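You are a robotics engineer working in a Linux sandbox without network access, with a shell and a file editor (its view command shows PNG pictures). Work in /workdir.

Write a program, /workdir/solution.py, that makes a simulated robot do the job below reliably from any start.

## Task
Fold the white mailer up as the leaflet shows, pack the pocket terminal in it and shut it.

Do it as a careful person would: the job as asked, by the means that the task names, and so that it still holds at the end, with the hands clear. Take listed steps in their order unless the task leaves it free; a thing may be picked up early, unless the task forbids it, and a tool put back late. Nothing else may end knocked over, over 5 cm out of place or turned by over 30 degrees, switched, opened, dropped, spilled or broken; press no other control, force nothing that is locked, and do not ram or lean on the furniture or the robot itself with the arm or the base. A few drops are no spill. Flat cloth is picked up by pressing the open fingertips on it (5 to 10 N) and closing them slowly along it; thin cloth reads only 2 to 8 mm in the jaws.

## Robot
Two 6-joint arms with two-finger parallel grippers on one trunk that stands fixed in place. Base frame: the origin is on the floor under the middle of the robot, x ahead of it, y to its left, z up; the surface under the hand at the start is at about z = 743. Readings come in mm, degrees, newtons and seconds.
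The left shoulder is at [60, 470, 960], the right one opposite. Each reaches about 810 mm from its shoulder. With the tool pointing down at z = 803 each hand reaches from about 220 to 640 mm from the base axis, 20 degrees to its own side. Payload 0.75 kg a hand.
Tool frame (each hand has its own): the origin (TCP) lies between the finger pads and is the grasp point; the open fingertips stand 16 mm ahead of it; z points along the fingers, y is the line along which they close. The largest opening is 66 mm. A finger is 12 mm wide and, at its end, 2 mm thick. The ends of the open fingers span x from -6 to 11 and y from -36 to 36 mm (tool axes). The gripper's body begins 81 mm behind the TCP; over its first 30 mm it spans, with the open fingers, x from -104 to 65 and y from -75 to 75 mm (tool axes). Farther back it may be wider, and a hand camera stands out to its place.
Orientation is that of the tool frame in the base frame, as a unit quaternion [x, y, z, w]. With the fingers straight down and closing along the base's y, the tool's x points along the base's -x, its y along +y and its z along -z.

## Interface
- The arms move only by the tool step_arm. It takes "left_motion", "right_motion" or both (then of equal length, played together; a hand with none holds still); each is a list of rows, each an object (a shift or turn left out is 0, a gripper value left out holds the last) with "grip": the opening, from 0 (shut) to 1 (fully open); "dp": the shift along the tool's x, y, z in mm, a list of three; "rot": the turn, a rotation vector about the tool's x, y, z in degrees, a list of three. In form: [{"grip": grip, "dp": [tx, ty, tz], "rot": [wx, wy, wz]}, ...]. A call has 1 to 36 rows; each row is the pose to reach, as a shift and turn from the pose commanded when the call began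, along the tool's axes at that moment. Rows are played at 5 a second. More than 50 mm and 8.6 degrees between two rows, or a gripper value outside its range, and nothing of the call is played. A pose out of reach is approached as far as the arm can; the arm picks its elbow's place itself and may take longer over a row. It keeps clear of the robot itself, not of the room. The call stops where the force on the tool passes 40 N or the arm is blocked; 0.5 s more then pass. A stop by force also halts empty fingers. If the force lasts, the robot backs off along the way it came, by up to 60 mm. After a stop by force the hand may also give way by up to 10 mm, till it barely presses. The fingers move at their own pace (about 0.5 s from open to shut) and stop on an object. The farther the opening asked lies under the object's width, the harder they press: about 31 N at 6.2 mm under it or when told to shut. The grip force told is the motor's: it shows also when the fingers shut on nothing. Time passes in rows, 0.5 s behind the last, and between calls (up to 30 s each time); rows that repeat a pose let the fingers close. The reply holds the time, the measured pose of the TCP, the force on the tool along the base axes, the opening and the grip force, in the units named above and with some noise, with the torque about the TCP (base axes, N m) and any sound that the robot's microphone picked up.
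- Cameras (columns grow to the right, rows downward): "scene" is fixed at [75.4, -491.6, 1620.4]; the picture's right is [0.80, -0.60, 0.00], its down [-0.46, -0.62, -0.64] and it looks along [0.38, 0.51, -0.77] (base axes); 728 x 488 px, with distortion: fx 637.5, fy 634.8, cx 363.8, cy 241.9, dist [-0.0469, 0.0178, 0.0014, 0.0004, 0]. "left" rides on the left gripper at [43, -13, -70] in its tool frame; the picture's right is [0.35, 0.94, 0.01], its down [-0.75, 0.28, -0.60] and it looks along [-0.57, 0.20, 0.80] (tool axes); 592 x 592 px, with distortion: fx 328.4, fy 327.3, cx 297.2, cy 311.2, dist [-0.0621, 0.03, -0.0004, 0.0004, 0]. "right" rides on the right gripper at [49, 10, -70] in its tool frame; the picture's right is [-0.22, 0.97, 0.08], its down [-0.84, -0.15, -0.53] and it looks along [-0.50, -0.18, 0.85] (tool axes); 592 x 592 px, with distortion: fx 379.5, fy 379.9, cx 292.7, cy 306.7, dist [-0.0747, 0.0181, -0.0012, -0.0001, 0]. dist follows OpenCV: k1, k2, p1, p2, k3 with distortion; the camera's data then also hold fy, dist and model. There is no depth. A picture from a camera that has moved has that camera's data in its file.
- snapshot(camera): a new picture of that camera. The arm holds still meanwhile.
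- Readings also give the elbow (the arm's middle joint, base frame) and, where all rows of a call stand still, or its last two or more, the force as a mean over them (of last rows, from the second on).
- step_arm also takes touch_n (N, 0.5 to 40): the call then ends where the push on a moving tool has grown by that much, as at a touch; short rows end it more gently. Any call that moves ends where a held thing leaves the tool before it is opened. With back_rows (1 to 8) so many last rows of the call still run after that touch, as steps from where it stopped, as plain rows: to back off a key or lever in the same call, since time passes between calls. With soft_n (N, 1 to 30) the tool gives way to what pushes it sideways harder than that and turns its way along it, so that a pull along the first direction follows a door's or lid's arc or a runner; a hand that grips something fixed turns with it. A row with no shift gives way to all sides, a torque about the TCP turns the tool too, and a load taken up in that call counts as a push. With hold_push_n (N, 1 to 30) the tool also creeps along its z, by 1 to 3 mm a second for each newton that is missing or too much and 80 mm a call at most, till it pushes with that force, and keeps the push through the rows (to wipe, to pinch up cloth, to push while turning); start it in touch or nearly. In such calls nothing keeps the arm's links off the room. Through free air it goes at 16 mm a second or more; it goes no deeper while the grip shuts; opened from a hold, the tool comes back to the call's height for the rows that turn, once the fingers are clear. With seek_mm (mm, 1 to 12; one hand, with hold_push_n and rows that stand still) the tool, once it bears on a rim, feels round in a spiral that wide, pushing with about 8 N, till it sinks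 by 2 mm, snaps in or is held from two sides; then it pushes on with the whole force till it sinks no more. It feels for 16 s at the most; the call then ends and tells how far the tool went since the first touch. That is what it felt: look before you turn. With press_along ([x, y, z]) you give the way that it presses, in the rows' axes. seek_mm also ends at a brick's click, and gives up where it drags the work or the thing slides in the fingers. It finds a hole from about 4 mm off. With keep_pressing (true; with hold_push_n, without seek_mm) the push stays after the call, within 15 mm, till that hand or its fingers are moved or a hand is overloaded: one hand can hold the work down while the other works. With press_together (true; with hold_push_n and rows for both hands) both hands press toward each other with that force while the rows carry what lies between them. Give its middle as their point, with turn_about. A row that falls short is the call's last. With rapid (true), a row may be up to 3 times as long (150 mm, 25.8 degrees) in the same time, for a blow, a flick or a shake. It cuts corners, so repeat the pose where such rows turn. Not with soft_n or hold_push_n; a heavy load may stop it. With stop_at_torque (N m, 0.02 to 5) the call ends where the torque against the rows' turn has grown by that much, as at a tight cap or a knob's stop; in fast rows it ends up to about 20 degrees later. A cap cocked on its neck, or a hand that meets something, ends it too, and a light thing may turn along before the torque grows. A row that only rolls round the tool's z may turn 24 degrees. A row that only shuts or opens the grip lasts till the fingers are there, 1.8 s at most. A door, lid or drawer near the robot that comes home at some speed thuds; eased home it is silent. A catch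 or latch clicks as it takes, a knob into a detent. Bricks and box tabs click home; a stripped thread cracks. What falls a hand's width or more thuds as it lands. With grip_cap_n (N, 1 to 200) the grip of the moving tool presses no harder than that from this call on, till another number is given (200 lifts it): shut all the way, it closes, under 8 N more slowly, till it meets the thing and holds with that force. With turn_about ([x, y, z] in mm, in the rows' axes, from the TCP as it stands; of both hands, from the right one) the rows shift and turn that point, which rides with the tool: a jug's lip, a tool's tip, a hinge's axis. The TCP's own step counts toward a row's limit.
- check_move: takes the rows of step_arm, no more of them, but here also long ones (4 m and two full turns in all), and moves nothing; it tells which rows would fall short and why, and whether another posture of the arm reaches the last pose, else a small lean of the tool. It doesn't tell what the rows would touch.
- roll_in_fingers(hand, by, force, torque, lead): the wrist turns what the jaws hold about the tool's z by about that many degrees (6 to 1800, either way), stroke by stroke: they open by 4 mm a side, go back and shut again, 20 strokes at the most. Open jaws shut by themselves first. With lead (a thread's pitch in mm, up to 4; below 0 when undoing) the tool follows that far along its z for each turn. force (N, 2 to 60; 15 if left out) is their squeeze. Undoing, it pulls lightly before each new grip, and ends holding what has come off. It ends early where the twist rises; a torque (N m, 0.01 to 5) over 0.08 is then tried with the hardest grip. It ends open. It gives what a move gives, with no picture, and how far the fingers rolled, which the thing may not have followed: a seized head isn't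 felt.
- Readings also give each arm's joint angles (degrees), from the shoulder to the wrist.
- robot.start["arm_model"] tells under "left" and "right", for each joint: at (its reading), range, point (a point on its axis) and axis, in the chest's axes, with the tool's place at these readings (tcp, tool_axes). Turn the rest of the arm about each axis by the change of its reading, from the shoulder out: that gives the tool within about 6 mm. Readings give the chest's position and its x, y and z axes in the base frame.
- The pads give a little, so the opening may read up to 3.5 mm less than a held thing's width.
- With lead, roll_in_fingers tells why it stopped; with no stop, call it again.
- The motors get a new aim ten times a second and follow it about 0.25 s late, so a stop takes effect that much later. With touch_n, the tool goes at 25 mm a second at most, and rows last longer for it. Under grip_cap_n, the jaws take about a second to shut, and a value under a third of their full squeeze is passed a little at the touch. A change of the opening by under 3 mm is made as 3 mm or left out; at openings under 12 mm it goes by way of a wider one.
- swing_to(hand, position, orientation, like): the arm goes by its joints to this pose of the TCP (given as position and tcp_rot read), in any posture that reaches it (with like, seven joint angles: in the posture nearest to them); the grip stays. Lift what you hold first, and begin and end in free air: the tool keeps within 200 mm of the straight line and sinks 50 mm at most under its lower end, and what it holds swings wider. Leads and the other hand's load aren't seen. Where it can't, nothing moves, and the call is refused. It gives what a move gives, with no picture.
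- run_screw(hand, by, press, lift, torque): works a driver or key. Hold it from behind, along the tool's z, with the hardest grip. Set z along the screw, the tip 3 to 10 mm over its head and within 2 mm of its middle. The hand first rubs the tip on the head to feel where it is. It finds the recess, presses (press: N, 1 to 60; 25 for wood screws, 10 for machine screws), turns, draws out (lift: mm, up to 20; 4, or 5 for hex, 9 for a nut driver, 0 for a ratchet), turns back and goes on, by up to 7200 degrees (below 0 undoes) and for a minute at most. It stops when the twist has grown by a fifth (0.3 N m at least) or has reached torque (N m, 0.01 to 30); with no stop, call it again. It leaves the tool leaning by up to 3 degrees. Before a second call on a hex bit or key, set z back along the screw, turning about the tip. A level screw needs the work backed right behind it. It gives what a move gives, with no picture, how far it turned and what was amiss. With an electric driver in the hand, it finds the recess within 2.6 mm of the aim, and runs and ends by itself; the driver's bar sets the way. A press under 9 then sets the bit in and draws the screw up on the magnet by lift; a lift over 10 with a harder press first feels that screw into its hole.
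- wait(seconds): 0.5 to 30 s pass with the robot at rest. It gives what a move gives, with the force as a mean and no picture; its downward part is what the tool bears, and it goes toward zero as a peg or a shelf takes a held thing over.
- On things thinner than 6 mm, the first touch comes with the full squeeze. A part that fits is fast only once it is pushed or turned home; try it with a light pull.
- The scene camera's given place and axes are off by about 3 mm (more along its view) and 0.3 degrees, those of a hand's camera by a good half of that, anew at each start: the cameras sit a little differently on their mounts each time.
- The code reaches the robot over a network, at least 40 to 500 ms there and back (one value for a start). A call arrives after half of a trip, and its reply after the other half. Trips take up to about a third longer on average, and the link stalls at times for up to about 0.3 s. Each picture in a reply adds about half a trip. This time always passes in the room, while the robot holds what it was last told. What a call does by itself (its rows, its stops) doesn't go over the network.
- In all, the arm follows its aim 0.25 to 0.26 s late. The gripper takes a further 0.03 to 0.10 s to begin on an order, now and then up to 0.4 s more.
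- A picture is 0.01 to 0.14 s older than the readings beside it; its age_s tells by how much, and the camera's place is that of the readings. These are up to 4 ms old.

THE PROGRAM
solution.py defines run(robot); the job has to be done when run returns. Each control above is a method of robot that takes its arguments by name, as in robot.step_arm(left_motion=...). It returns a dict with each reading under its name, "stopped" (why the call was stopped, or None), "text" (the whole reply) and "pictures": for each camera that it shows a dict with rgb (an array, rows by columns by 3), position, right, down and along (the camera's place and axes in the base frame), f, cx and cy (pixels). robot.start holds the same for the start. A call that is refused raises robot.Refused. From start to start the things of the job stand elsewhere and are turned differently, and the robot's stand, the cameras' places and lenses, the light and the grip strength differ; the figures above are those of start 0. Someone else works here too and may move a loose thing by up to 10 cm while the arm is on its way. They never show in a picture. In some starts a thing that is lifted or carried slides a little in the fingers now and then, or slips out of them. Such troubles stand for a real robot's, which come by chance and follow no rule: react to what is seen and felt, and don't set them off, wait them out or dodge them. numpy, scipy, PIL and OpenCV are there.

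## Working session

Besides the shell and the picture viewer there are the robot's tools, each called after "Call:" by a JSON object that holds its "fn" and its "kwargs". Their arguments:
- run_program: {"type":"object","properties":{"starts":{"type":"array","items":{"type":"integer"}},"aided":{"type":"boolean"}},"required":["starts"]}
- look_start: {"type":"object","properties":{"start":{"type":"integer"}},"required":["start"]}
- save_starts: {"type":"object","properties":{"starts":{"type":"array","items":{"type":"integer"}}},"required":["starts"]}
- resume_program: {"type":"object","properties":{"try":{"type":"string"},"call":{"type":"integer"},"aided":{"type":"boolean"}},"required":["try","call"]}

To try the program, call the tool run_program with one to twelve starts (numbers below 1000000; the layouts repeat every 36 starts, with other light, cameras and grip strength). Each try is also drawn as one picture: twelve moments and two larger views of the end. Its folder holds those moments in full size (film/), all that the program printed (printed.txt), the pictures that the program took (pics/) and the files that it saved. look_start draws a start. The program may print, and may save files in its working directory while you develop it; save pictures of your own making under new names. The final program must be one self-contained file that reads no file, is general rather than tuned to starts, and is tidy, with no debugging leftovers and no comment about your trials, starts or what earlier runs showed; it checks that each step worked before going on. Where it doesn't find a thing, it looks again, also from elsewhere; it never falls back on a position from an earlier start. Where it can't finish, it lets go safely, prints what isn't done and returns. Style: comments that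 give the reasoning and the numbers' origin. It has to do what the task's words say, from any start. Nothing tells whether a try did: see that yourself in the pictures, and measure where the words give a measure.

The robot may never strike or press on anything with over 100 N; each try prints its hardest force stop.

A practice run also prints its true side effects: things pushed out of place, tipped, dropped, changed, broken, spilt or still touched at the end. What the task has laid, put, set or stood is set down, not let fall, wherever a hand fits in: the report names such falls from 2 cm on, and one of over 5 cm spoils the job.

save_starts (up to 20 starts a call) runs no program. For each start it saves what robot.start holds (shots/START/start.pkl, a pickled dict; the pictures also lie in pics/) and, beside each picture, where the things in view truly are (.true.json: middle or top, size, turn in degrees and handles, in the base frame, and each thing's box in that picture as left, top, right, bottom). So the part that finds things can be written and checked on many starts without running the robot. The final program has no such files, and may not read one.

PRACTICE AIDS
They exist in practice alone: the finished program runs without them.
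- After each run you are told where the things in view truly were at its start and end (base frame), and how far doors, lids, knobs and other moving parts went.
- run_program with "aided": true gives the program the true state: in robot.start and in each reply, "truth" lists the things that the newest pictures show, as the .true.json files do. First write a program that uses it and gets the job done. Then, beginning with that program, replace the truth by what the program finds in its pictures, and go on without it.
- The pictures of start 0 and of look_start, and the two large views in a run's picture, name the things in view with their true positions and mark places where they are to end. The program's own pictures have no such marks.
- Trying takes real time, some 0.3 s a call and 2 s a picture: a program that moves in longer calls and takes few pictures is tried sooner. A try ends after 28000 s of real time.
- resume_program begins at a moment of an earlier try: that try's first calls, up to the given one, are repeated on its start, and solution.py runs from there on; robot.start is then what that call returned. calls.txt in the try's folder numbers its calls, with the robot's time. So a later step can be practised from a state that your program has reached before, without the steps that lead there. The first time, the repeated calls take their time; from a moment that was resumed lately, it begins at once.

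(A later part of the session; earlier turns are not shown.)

View /workdir/pics/m.png

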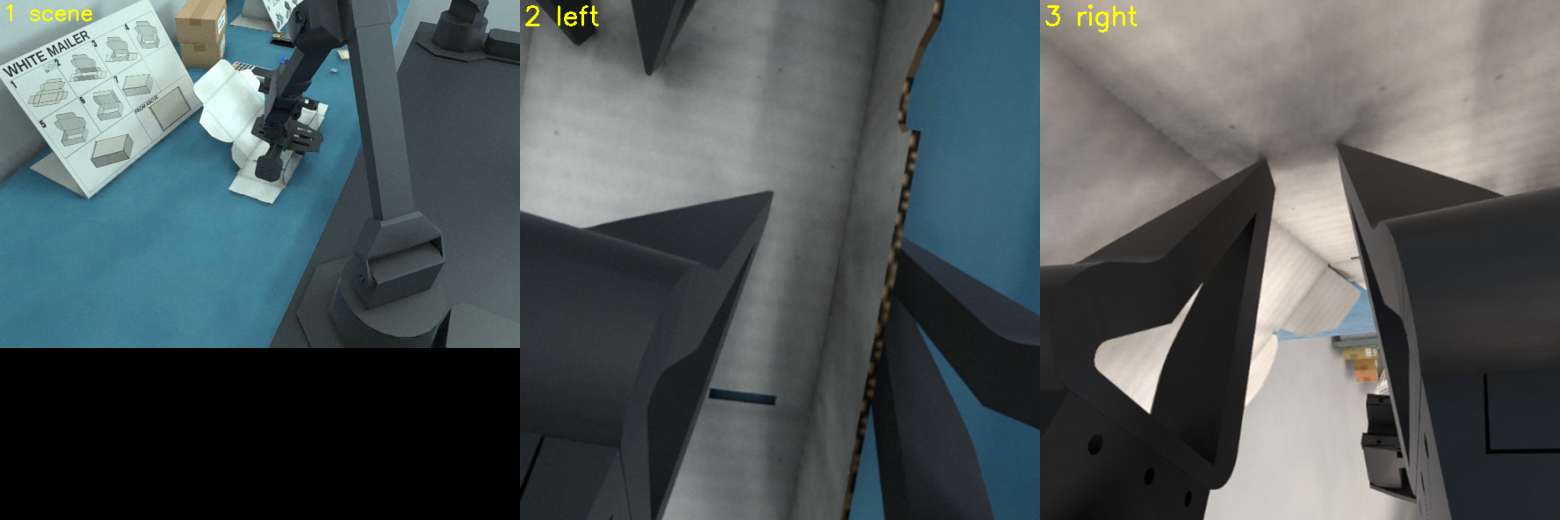

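```bash
cd /workdir; wc -l src/*; cat src/a_base.py
```

```text
  361 src/a_base.py
  147 src/b_mailer.py
  297 src/c_vision.py
  136 src/d_room.py
  480 src/e_hand.py
  369 src/f_job.py
 1790 total
"""Fold the white mailer as its leaflet shows, pack the pocket terminal and shut the lid.

Units are mm, degrees and newtons. Most places are given in the mailer's frame: the origin is on
the table under the middle of its floor, x runs to the right along it, y towards the lid, z up.
"""
from collections import namedtuple
from functools import cached_property, partial
from itertools import chain, product
from operator import itemgetter

import cv2
import numpy as np
from scipy.ndimage import map_coordinates
from scipy.optimize import least_squares
from scipy.spatial import KDTree
from scipy.spatial.transform import Rotation

LEFT, RIGHT = -1, 1  # a hand, and the sign of the mailer's x on that hand's side
FRONT, BACK = -1, 1  # a long wall, and the sign of the mailer's y there
SIDES = (LEFT, RIGHT)


class Setback(Exception):
    """A step went wrong in a way that a new look and a new attempt may mend."""


# ---------------------------------------------------------------------------------- geometry

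def vec(*values):
    return np.array(values, float)


def unit(v):
    return np.asarray(v, float) / np.linalg.norm(v)


def cos(angle):
    return np.cos(np.radians(angle))


def sin(angle):
    return np.sin(np.radians(angle))


def atan2(y, x):
    return np.degrees(np.arctan2(y, x))


def acos(x):
    return np.degrees(np.arccos(np.clip(x, -1, 1)))


def wrap(angle):
    return (angle + 180) % 360 - 180


def rot(x=0., y=0., z=0.):
    """The rotation matrix of a rotation vector."""
    return cv2.Rodrigues(np.radians(vec(x, y, z)))[0]


def rotvec(matrix):
    return np.degrees(Rotation.from_matrix(matrix[:3, :3]).as_rotvec())


def pose(turn=np.eye(3), place=(0, 0, 0)):
    frame = np.eye(4)
    frame[:3, :3], frame[:3, 3] = turn, place
    return frame


def shift(*place):
    return pose(place=place)


def planar(x, y, yaw, z=0.):
    return pose(rot(z=yaw), (x, y, z))


def place_of(frame):
    """The x, y and yaw of a level pose; planar() is its inverse."""
    return vec(frame[0, 3], frame[1, 3], atan2(frame[1, 0], frame[0, 0]))


def nudge(six):
    """The pose of a rotation vector and a shift; difference() is its inverse."""
    return pose(rot(*six[:3]), six[3:])


def difference(a, b):
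    step = inverse(a) @ b
    return np.r_[rotvec(step), step[:3, 3]]


def inverse(frame):
    return pose(frame[:3, :3].T, -frame[:3, :3].T @ frame[:3, 3])


def apply(frame, points):
    return np.asarray(points, float) @ frame[:3, :3].T + frame[:3, 3]


def lean(angle, towards=0.):
    """The direction from fingertips to wrist of a hand that leans towards an azimuth."""
    return vec(sin(angle) * cos(towards), sin(angle) * sin(towards), cos(angle))


# -------------------------------------------------------------------------------------- arms

# A place for a hand: the pose of the point midway between its fingertips (base frame), the
# opening in mm, the force that it is to exert, and the least number of rows to get there.
Aim = namedtuple('Aim', 'pose opening force rows')

OPEN = 66.
TIP = shift(3, 0, 16)  # from the TCP to the middle of the fingertips
# The outermost points of an open hand, in the tool frame: fingertips, knuckles, the fingers'
# rail, the camera, the mount opposite to it, and the wrist.
HULL = np.array([point for box in (((3,), (-35, 35), (16,)),
                                   ((-28, 28), (-64, 0, 64), (-46,)),
                                   ((-21, 21), (-79, 0, 79), (-71, -98)),
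                                   ((65,), (-20, 20), (-68, -95)),
                                   ((-112, -75), (-23, 23), (-95, -140)),
                                   ((-32, 32), (-36, 36), (-180, -225)))
                 for point in product(*box)], float)
PLATFORM_FRONT, PLATFORM_TOP = 175., 833.  # the robot's own slab, which overhangs the table


def moved(aim, x=0., y=0., z=0., **changes):
    """The same aim without force, shifted along the base axes."""
    return aim._replace(**{'pose': shift(x, y, z) @ aim.pose, 'force': np.zeros(3), 'rows': 1,
                           **changes})


class Arm:
    """One arm's kinematics, the errors of its readings, and the give of its joints."""

    # Link lengths, as they follow from arm_model.
    ELBOW, FOREARM, HAND = vec(59.55, 0, 300), 300., 199.75
    LOWEST, HIGHEST = vec(-175, -104, 14, -175, -105, -175), vec(175, 70, 178, 175, 126, 175)
    PARKED = vec(0, -12, 108)  # waist, shoulder and elbow that hold the hand high at its own side
    # A joint comes to rest short of its order by DEADBAND degrees, sags by SAG degrees for each
    # N m of the arm's own weight, and gives SOFTNESS degrees for each N m from outside.
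    DEADBAND = vec(.3, .68, .5, .2, .2, .35)
    SAG = vec(0, .14, .14, .1, .1, 0)
    SOFTNESS = vec(.55, .19, .25, .8, .5, 1.3)
    # Likely sizes of what the readings miss: the six joints' zeros, their bending for each N m,
    # and the turn and shift of the camera on its mount.
    ERROR_SIZE = vec(1, 1, 1, 3, 3, 3, .001, .1, .1, .3, .3, .001, .2, .2, .2, 1.5, 1.5, 1.5)

    def __init__(self, side, start):
        self.name = 'left' if side == LEFT else 'right'
        self.shoulder = vec(60, -470 * side, 960)
        self.signs = vec(side, 1, 1, side, 1, side)  # the left arm's readings are mirrored
        self.error = np.zeros(18)
        self.read(start)
        self.forget_orders()

    def read(self, reply):
        def reading(key):
            return np.array(reply[f'{self.name}_{key}'], float)
        tool = pose(Rotation.from_quat(reading('tcp_rot')).as_matrix(), reading('position'))
        self.q = self.solve(tool, np.delete(reading('joint angles'), 2) * self.signs)
        self.force = reading('contact_force')
        self.width, self.squeeze = float(reading('width')), float(reading('grasp_force'))

    def forget_orders(self, opening=OPEN):
        """At the start and after a stop, the robot takes the measured pose as the ordered one."""
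        self.order, self.planned = self.tool(self.q), self.q
        self.sense = np.zeros(6)  # which way each joint last moved
        self.aim = Aim(self.tip(), opening, np.zeros(3), 1)

    def chain(self, q):
        """The TCP's pose, and a point and the direction of each joint's axis."""
        waist = rot(z=q[0])
        fore = waist @ rot(y=q[1] + q[2])
        rolled = fore @ rot(z=q[3])
        hand = rolled @ rot(y=q[4]) @ rot(z=q[5])
        elbow = self.shoulder + waist @ rot(y=q[1]) @ self.ELBOW
        wrist = elbow + fore[:, 2] * self.FOREARM
        return (pose(hand, wrist + hand[:, 2] * self.HAND),
                np.array([self.shoulder, self.shoulder, elbow, wrist, wrist, wrist]),
                np.array([waist[:, 2], waist[:, 1], waist[:, 1], fore[:, 2], rolled[:, 1],
                          hand[:, 2]]))

    def tool(self, q):
        return self.chain(q)[0]

    def solve(self, tool, near=None):
        """The joint angles for a TCP pose; of the wrist's two postures, the one nearer `near`."""
        x, y, z = tool[:3, 3] - tool[:3, 2] * self.HAND - self.shoulder
        span, upper = np.linalg.norm([x, y, z]), np.linalg.norm(self.ELBOW)
        crank = atan2(self.ELBOW[0], self.ELBOW[2])
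        waist = atan2(y, x)
        lift = (atan2(np.hypot(x, y), z) - crank
                - acos((upper ** 2 + span ** 2 - self.FOREARM ** 2) / (2 * upper * span)))
        elbow = 180 + crank - acos((upper ** 2 + self.FOREARM ** 2 - span ** 2)
                                   / (2 * upper * self.FOREARM))
        m = (rot(z=waist) @ rot(y=lift + elbow)).T @ tool[:3, :3]
        q = vec(waist, lift, elbow, atan2(m[1, 2], m[0, 2]), acos(m[2, 2]),
                atan2(m[2, 1], -m[2, 0]))
        if near is None:
            return q
        return near + min(wrap(q - near), wrap(self.flipped(q) - near), key=np.linalg.norm)

    @staticmethod
    def flipped(q):
        return wrap(q * [1, 1, 1, 1, -1, 1] + [0, 0, 0, 180, 0, 180])

    def weight(self, q):
        """The torques (N m) of the upper arm, the forearm and the hand, about 0.8 kg each."""
        tool, points, axes = self.chain(q)
        torque = np.zeros(6)
        for joints, mass, middle in ((2, .8, points[1] * .3 + points[2] * .7),
                                     (3, .75, points[2] * .4 + points[3] * .6),
                                     (6, .8, apply(tool, (0, 0, -130)))):
            arm = middle - points[:joints]
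            torque[:joints] -= (axes[:joints, 0] * arm[:, 1] - axes[:joints, 1] * arm[:, 0]) * mass
        return torque * 9.81e-3

    def true_tool(self, q, error=None):
        error = self.error if error is None else error
        return self.tool(q + error[:6] + error[6:12] * self.weight(q))

    def tip(self):
        return self.true_tool(self.q) @ TIP

    def joints(self, tip, near=None):
        """What the joints have to read for the fingertips to be truly at this pose."""
        q = self.solve(tip @ inverse(TIP), near)
        return q - self.error[:6] - self.error[6:12] * self.weight(q)

    def allows(self, q, margin=1.):
        """Whether the joints are within their ranges and the hand is clear of the platform."""
        x, _, z = self.hull(q).T
        return bool(np.all(q > self.LOWEST + margin) and np.all(q < self.HIGHEST - margin)
                    and np.maximum(x - PLATFORM_FRONT, z - PLATFORM_TOP).min() > 2 * margin)

    def hull(self, q):
        return apply(self.tool(q + self.error[:6]), HULL)

    def levers(self, q):
        """For each joint, the torque (N m) that a newton at the fingertips makes, by base axis."""
        tool, points, axes = self.chain(q)
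        return np.cross(axes, (tool @ TIP)[:3, 3] - points) / 1000

    def can_slide(self, q, way):
        """Whether fingertips slide this way on the table, or the soft arm digs them in instead."""
        levers = self.levers(q)
        stuck = np.linalg.solve(levers.T @ np.diag(self.SOFTNESS) @ levers, way)
        return np.linalg.norm(stuck[:2]) > -1.5 * stuck[2]  # their friction coefficient is about 1

    def order_for(self, aim, q):
        """The pose to order so that the soft joints end at q and exert the aim's force."""
        self.sense = np.clip(self.sense + (q - self.planned) / .12, -1, 1)
        self.planned = q
        return self.tool(q + self.DEADBAND * self.sense - self.SAG * self.weight(q)
                         + self.SOFTNESS * (self.levers(q) @ aim.force))

    def route(self, last, q, aims):
        """Straight pieces from one aim through others, in rows of at most 40 mm and 8 degrees."""
        rows = []
        for aim in aims:
            step = difference(last.pose, aim.pose)
            count = int(np.ceil(max(aim.rows, np.linalg.norm(step[:3]) / 8,
                                    np.linalg.norm(step[3:]) / 40)))
            for share in np.arange(1, count + 1) / count:
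                row = Aim(last.pose @ nudge(step * share), aim.opening,
                          last.force + (aim.force - last.force) * share, 1)
                q = self.joints(row.pose, q)
                rows.append((row, q))
            last = aim
        return rows

    def posture(self, aims, margin=3.):
        """The joint angles at the first aim from which all the others are in reach, or None."""
        upright = self.joints(aims[0].pose)
        for q in (upright, self.joints(aims[0].pose, self.flipped(upright))):
            if all(self.allows(row, margin) for _, row in self.route(aims[0], q, aims)):
                return q
        return None


class Stand:
    """What carries the scene camera: an arm without joints."""

    ERROR_SIZE = vec(.3, .3, .3, 3, 3, 5)
    name, q = 'scene', None

    def __init__(self):
        self.error = np.zeros(6)

    @staticmethod
    def true_tool(*_):
        return np.eye(4)

    tool = true_tool


class Rig:
    """The robot's controls, in terms of aims."""

    def __init__(self, robot):
        self.robot = robot
        self.arms = {side: Arm(side, robot.start) for side in SIDES}
        self.stand = Stand()
        self.clicks = 0

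    def call(self, control, **arguments):
        try:
            reply = getattr(self.robot, control)(**arguments)
        except self.robot.Refused as refusal:
            raise Setback(f'{control} was refused: {refusal}')
        self.clicks += reply['text'].count('click')
        if 'left_position' in reply:
            for arm in self.arms.values():
                arm.read(reply)
        return reply

    def turn_joints(self, arm, q):
        aim = Aim(arm.true_tool(q) @ TIP, arm.aim.opening, np.zeros(3), 1)
        order = arm.order_for(aim, q)
        reply = self.call('swing_to', hand=arm.name, position=order[:3, 3].tolist(),
                          orientation=Rotation.from_matrix(order[:3, :3]).as_quat().tolist(),
                          like=np.insert(q * arm.signs, 2, 0).tolist())
        arm.order, arm.aim = order, aim
        self.heed_stop(reply)

    def park(self, arm):
        if abs(arm.planned[:3] - arm.PARKED).max() > 1:
            self.turn_joints(arm, np.r_[arm.PARKED, arm.planned[3:]])

    def move(self, arm, aims):
        """Play a hand's aims one after the other."""
        route = arm.route(arm.aim, arm.planned, aims)
        if not all(arm.allows(q) for _, q in route):
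            raise Setback(f'a place is out of the {arm.name} arm\'s reach')
        rows, last = [], arm.order
        for aim, q in route:
            # The allowances for friction and force lengthen a row, so split any that passes the
            # robot's limit of 50 mm and 8.6 degrees.
            step = difference(last, arm.order_for(aim, q))
            count = 1 + int(max(np.linalg.norm(step[:3]) / 8.5, np.linalg.norm(step[3:]) / 49))
            rows += [(last @ nudge(step * (k + 1) / count), aim) for k in range(count)]
            last = rows[-1][0]
        for first in range(0, len(rows), 36):
            part = rows[first:first + 36]
            steps = [(difference(arm.order, order), aim) for order, aim in part]
            arm.order, arm.aim = part[-1]
            self.heed_stop(self.call('step_arm', **{arm.name + '_motion': [
                {'rot': step[:3].tolist(), 'dp': step[3:].tolist(), 'grip': float(aim.opening / OPEN)}
                for step, aim in steps]}))

    def heed_stop(self, reply):
        if reply['stopped'] or 'out of reach' in reply['text']:
            for arm in self.arms.values():
                arm.forget_orders(arm.aim.opening)
            raise Setback(reply['stopped'] or 'a place was out of reach')

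    def picture(self, arm):
        """A new view from a hand's camera, or from the one on the stand."""
        return View(self.call('snapshot', camera=arm.name)['pictures'][arm.name], arm)
```

```bash
cd /workdir; cat src/b_mailer.py; cat src/d_room.py
```

```text
# -------------------------------------------------------------------------------- the mailer

CARD = 1.6  # the board's thickness
EDGE_SPACING = 5.  # between the points at which edges are sought in pictures

# A panel of the blank: its parent, and its convex outline, of which the first edge is the crease.
Panel = namedtuple('Panel', 'parent outline')


def cut_blank():
    """The blank's panels, parents first; the sizes are measured on pictures of it."""
    def across(*half):
        return np.array([(-half[0][0], half[0][1]), *half, *[(-x, y) for x, y in half[:0:-1]]])

    panels = {'floor': Panel(None, across((95.8, -56), (95.8, 56))),
              ('wall', FRONT): Panel('floor', across((93.4, -56), (93.4, -107.5))),
              ('wall', BACK): Panel('floor', across((93.4, 56), (93.4, 108.1))),
              'lid': Panel(('wall', BACK), across((87.6, 108.1), (87.6, 217.7))),
              'flap': Panel('lid', across((83.5, 217.7), (83.5, 243), (81.8, 251.4), (77, 258.5),
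                                          (70, 263.3), (61.5, 265)))}
    ear = [(93.4, 106.5), (93.4, 58), (142, 58), (145.4, 62), (145.4, 91), (122, 104.5)]
    for side in SIDES:
        for name, parent, outline in (
                ('outer', 'floor', [(95.8, 57), (95.8, -57), (147.8, -57), (147.8, 57)]),
                ('top', ('outer', side), [(147.8, 54), (147.8, -54), (152.6, -54), (152.6, 54)]),
                ('inner', ('top', side), [(152.6, 54), (152.6, -54), (203.5, -51), (203.5, 51)]),
                ('wing', 'lid', [(87.6, 213.4), (87.6, 110.5), (100, 113.5), (112, 124),
                                 (123, 139), (132, 156), (132, 197.3)])):
            panels[name, side] = Panel(parent, np.array(outline) * [side, 1])
        for end in (FRONT, BACK):
            panels['ear', side, end] = Panel(('wall', end), np.array(ear) * [side, end])
    return panels


PANELS = cut_blank()
NAMES = list(PANELS)


def borders(outline):
    """For each edge (a, b, c) such that a x + b y + c is the distance outside of it."""
    along = np.roll(outline, -1, 0) - outline
    normal = along[:, ::-1] * [1, -1] / np.linalg.norm(along, axis=1)[:, None]
    normal *= np.sign(normal[0] @ (outline[0] - outline.mean(0)))
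    return np.c_[normal, -(normal * outline).sum(1)]


BORDERS = [borders(panel.outline) for panel in PANELS.values()]


def outside(index, points):
    """How far points of the flat blank lie outside of one panel; below 0 is inside."""
    return (points[..., :2] @ BORDERS[index][:, :2].T + BORDERS[index][:, 2]).max(-1)


def off_blank(points):
    return np.min([outside(index, points) for index in range(len(NAMES))], axis=0)


def grid(xs, ys, z=0.):
    x, y = np.meshgrid(xs, ys)
    return np.stack([x, y, np.full(x.shape, float(z))], -1)


def sample_edges():
    """Points on all cut edges and creases: place, outward normal, panel, and if it is a crease."""
    rows = []
    for index, panel in enumerate(PANELS.values()):
        children = [k for k, other in enumerate(PANELS.values()) if other.parent == NAMES[index]]
        for edge, (a, b) in enumerate(zip(panel.outline, np.roll(panel.outline, -1, 0))):
            count = max(1, round(np.linalg.norm(b - a) / EDGE_SPACING))
            for point in a + np.outer((np.arange(count) + .5) / count, b - a):
                thumb_notch = abs(point[0]) < 11 and point[1] < -100
                tab = abs(point[0]) > 203 and abs(abs(point[1]) - 30) < 11
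                if not (thumb_notch or tab or any(outside(k, point) < .1 for k in children)):
                    rows.append([*point, CARD / 2, *BORDERS[index][edge, :2], 0, index, edge == 0])
    rows = np.array(rows)
    return rows[:, :3], rows[:, 3:6], rows[:, 6].astype(int), rows[:, 7] > 0


def sample_faces(spacing=14):
    """Points spread over the panels, and the panel of each."""
    points = grid(np.arange(-196, 197, spacing), np.arange(-100, 262, spacing), CARD).reshape(-1, 3)
    depth = np.array([outside(index, points) for index in range(len(NAMES))])
    inside = depth.min(0) < -2
    return points[inside], depth.argmin(0)[inside]


EDGE, EDGE_NORMAL, EDGE_PANEL, EDGE_IS_CREASE = sample_edges()
FACE, FACE_PANEL = sample_faces()
RIM = off_blank(EDGE + 5 * EDGE_NORMAL) > 3  # the flat blank's edges that have table beside them


class Mailer:
    """Where the mailer lies, and how far each crease is folded."""

    def __init__(self, place, table):
        self.place = vec(*place)  # x, y and yaw in the base frame
        self.table = table
        self.fold = dict.fromkeys(NAMES[1:], 0.)
        # The range that each crease can be in; those that nothing has touched yet are left out.
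        self.play = {name: (-45, 115) for name in self.fold if name == 'lid' or name[0] == 'ear'}

    def lock(self, side):
        """Note that a side's tabs have clicked; they hold its panels and the long walls square."""
        for name in (('outer', side), ('top', side), ('inner', side), ('ear', side, FRONT),
                     ('ear', side, BACK), ('wall', FRONT), ('wall', BACK)):
            self.fold[name], self.play[name] = 90., (90, 90)
        self.play['wall', BACK] = 85, 91

    @property
    def frame(self):
        return planar(*self.place, self.table)

    def panel_frames(self, fold=None):
        """For each panel, the map from the flat blank to its folded place in the mailer's frame."""
        fold, frames = {**self.fold, **(fold or {})}, {'floor': np.eye(4)}
        for index, name in enumerate(NAMES[1:], 1):
            a, b, _ = BORDERS[index][0]
            turn, pivot = rot(-b * fold[name], a * fold[name]), vec(*PANELS[name].outline[0], CARD / 2)
            frames[name] = frames[PANELS[name].parent] @ pose(turn, pivot - turn @ pivot)
        return np.array(list(frames.values()))


def folded(frames, points, panels):
    return np.einsum('nij,nj->ni', frames[panels, :3, :3], points) + frames[panels, :3, 3]


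def placed(places, points, z=0.):
    """The mailer's points in the base frame, for each of many places (x, y, yaw) at once."""
    x, y, yaw = np.atleast_2d(places).T[..., None]
    return np.stack(np.broadcast_arrays(x + cos(yaw) * points[..., 0] - sin(yaw) * points[..., 1],
                                        y + sin(yaw) * points[..., 0] + cos(yaw) * points[..., 1],
                                        z + points[..., 2]), -1)


def unhidden(frames, points, eye):
    """Which points no panel hides from the eye; all is in the mailer's frame."""
    seen = np.ones(len(points), bool)
    for index, frame in enumerate(frames):
        back = inverse(frame)
        near, far = apply(back, eye) - [0, 0, CARD / 2], apply(back, points) - [0, 0, CARD / 2]
        behind = far[:, 2] * np.sign(near[2]) < -1
        crossing = near + (far[behind] - near) * (near[2] / (near[2] - far[behind, 2]))[:, None]
        seen[behind] &= outside(index, crossing) > 0
    return seen


# ------------------------------------------------------------------------- room on the table

# Both hands reach all sides of the mailer only near the robot's middle line. The left hand does
# the work behind the back wall, so the mailer lies a little to the left and turns its back that way.
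WORK_Y, WORK_YAW = 55., -88.


class Room:
    """A map of how far each place on the table is from anything that has to stay untouched."""

    CELL = 4.
    CELLS = grid(np.arange(100, 900, CELL), np.arange(-700, 700, CELL))

    def __init__(self, views, mailer, terminal):
        free = np.any([view.bare(self.CELLS + [0, 0, mailer.table]) for view in views], axis=0)
        free |= off_blank(apply(inverse(mailer.frame), self.CELLS)) < 8
        free |= off_terminal(terminal, self.CELLS) < 25  # with the table that it hides
        free = cv2.medianBlur(free.astype(np.uint8), 3)
        self.distance = self.CELL * (cv2.distanceTransform(free, cv2.DIST_L2, 5)
                                     - cv2.distanceTransform(1 - free, cv2.DIST_L2, 5))

    def clearance(self, points):
        return lookup(self.distance, (points - self.CELLS[0, 0]) / self.CELL, -99.)

    def work_place(self):
        """The place on the work line that is far enough from the platform and the table's edge."""
        ears = grid((-155, 155), (-76,)).reshape(-1, 3)  # a finger presses on the table there
        places = np.array([(x, WORK_Y, WORK_YAW) for x in range(362, 388, 5)])
        return places[np.minimum(self.clearance(placed(places, ears)).min(1), 10).argmax()]

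    def parking_places(self, terminal, mailer, work):
        """Places where the terminal is out of the way, the best first; none if it already is."""
        places = np.array([terminal, *product(range(260, 641, 15), range(-480, 601, 15),
                                              range(0, 180, 30))])
        jaws = placed(places, grid((-20, 20), (-45, 45)).reshape(-1, 3))
        body = placed(places, grid(np.linspace(-70, 70, 7), (-29, 0, 29)).reshape(-1, 3))
        x, y, _ = np.moveaxis(apply(inverse(planar(*work)), body), -1, 0)
        # Leaning hands sweep low to 340 mm beside the floor's middle, but not right of the lid.
        off_work = np.maximum(abs(x) - 340, np.minimum(x - 190, y - 100))
        off_mailer = off_blank(apply(inverse(mailer.frame), body))
        margin = np.hstack([self.clearance(jaws), self.clearance(body), off_work,
                            off_mailer - 10]).min(1)
        if margin[0] > 0:
            return []
        merit = np.minimum(margin, 25) - .03 * np.linalg.norm(places[:, :2] - terminal[:2], axis=1)
        if margin.max() <= 0:
            raise Setback('there is no room for the terminal')
        return [places[k] for k in np.argsort(-merit) if margin[k] > 0]


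# One fingertip pushes the flat blank at `point` of its rim, where `inward` is the rim's normal;
# `path` holds the places that the blank passes, in the frame of the place where it began.
Push = namedtuple('Push', 'point inward path')


def list_pushes(step=12., steps=12):
    """Pushes on the straight parts of the rim, square to it and 20 degrees to either side.

    Friction is spread evenly under the blank. So the middle of its area moves along the force, and
    it turns by the force's moment over the squared radius of gyration.
    """
    middle = FACE.mean(0) * [1, 1, 0]
    gyration = FACE[:, :2].var(0).sum()
    contacts = ((145.4, -76, 180), (203.5, 0, 180), (145.4, 76, 180), (132, 177, 180),
                (110, 205.3, -110), (182, 52.3, -93), (182, -52.3, 93), (55, -107.5, 90))
    pushes = []
    for (x, y, normal), side, slant in product(contacts, SIDES, (-20, 0, 20)):
        point, inward = vec(x * side, y, 0), vec(cos(normal) * side, sin(normal), 0)
        force = rot(z=slant) @ inward
        spin = np.cross(point - middle, force) / gyration
        scale = step / np.linalg.norm(force + np.cross(spin, point - middle))
        motion = shift(*middle + force * scale) @ pose(rot(*np.degrees(spin * scale))) @ shift(*-middle)
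        pushes.append(Push(point, inward, np.array(
            [place_of(np.linalg.matrix_power(motion, k)) for k in range(steps + 1)])))
    return pushes


PUSHES = list_pushes()
FOOTPRINT = EDGE[RIM][::4]


def off_line(places):
    """How far (mm) places of the flat blank are from those at which the folding can begin."""
    x, y, yaw = np.moveaxis(places, -1, 0)
    return np.linalg.norm(np.maximum([260 - x, abs(y - WORK_Y) - 10,
                                      2.5 * (abs(wrap(yaw - WORK_YAW)) - 2)], 0), axis=0)


def plan_push(room, place, terminal, shoulders, failed):
    """The first of up to four pushes that bring the blank to its line: side, push and places."""
    def leeway(points):
        return np.minimum(room.clearance(points), off_terminal(terminal, points)).min(-1)

    def blank_leeway(places):  # its front may overhang the table's edge, but not its floor
        rim, middle = placed(places, FOOTPRINT), placed(places, np.zeros((1, 3)))
        return np.minimum.reduce([room.clearance(np.maximum(rim, middle - (0, 999, 0))).min(1),
                                  room.clearance(middle[:, 0]) - 65,
                                  off_terminal(terminal, rim).min(1)])

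    least = min(blank_leeway(place)[0] - 1, 12)
    places, firsts, best = place[None], [None], (off_line(place), None)
    for count in range(4):
        options = []
        for push in PUSHES:
            if count == 0 and any(push is other for other in failed):
                continue
            paths = placed(places, push.path)
            paths[..., 2] += places[:, 2:]
            flat = paths.reshape(-1, 3)
            # Under the fingertip as it lands, the wrist, and the two ends of the fingers' rail.
            hand = placed(flat, push.point + np.outer((-10, 10, -60, 105), push.inward))
            reach = np.linalg.norm(hand[:, 1, None, :2] - shoulders[:, :2], axis=-1)
            reach = reach.reshape(len(places), -1, 2)
            sides = reach[:, 3].argmin(-1)
            fine = ((blank_leeway(flat) >= least) & (leeway(hand[:, :1]) > 15)
                    & (hand[:, 2:, 0].min(1) > PLATFORM_FRONT + 30)).reshape(len(places), -1)
            fine = np.logical_and.accumulate(fine & (reach[range(len(places)), :, sides] < 580), 1)
            misses = off_line(paths)
            options += [(misses[k, n], paths[k, n],
                         firsts[k] or (SIDES[sides[k]], push, paths[k, 1:n + 1]))
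                        for k, n in zip(*np.nonzero(fine)) if n]
        # Keep the best one of each kind of outcome, so that detours stay in the race.
        kinds = {}
        for option in sorted(options, key=lambda option: option[0]):
            kinds.setdefault(tuple(np.rint(option[1] / (20, 20, 8))), option)
        if not kinds:
            break
        misses, places, firsts = zip(*list(kinds.values())[:120])
        places = np.array(places)
        if misses[0] + 5 * count < best[0]:
            best = misses[0] + 5 * count, firsts[0]
    if best[1] is None:
        raise Setback('no push brings the blank nearer to the middle')
    return best[1]
```

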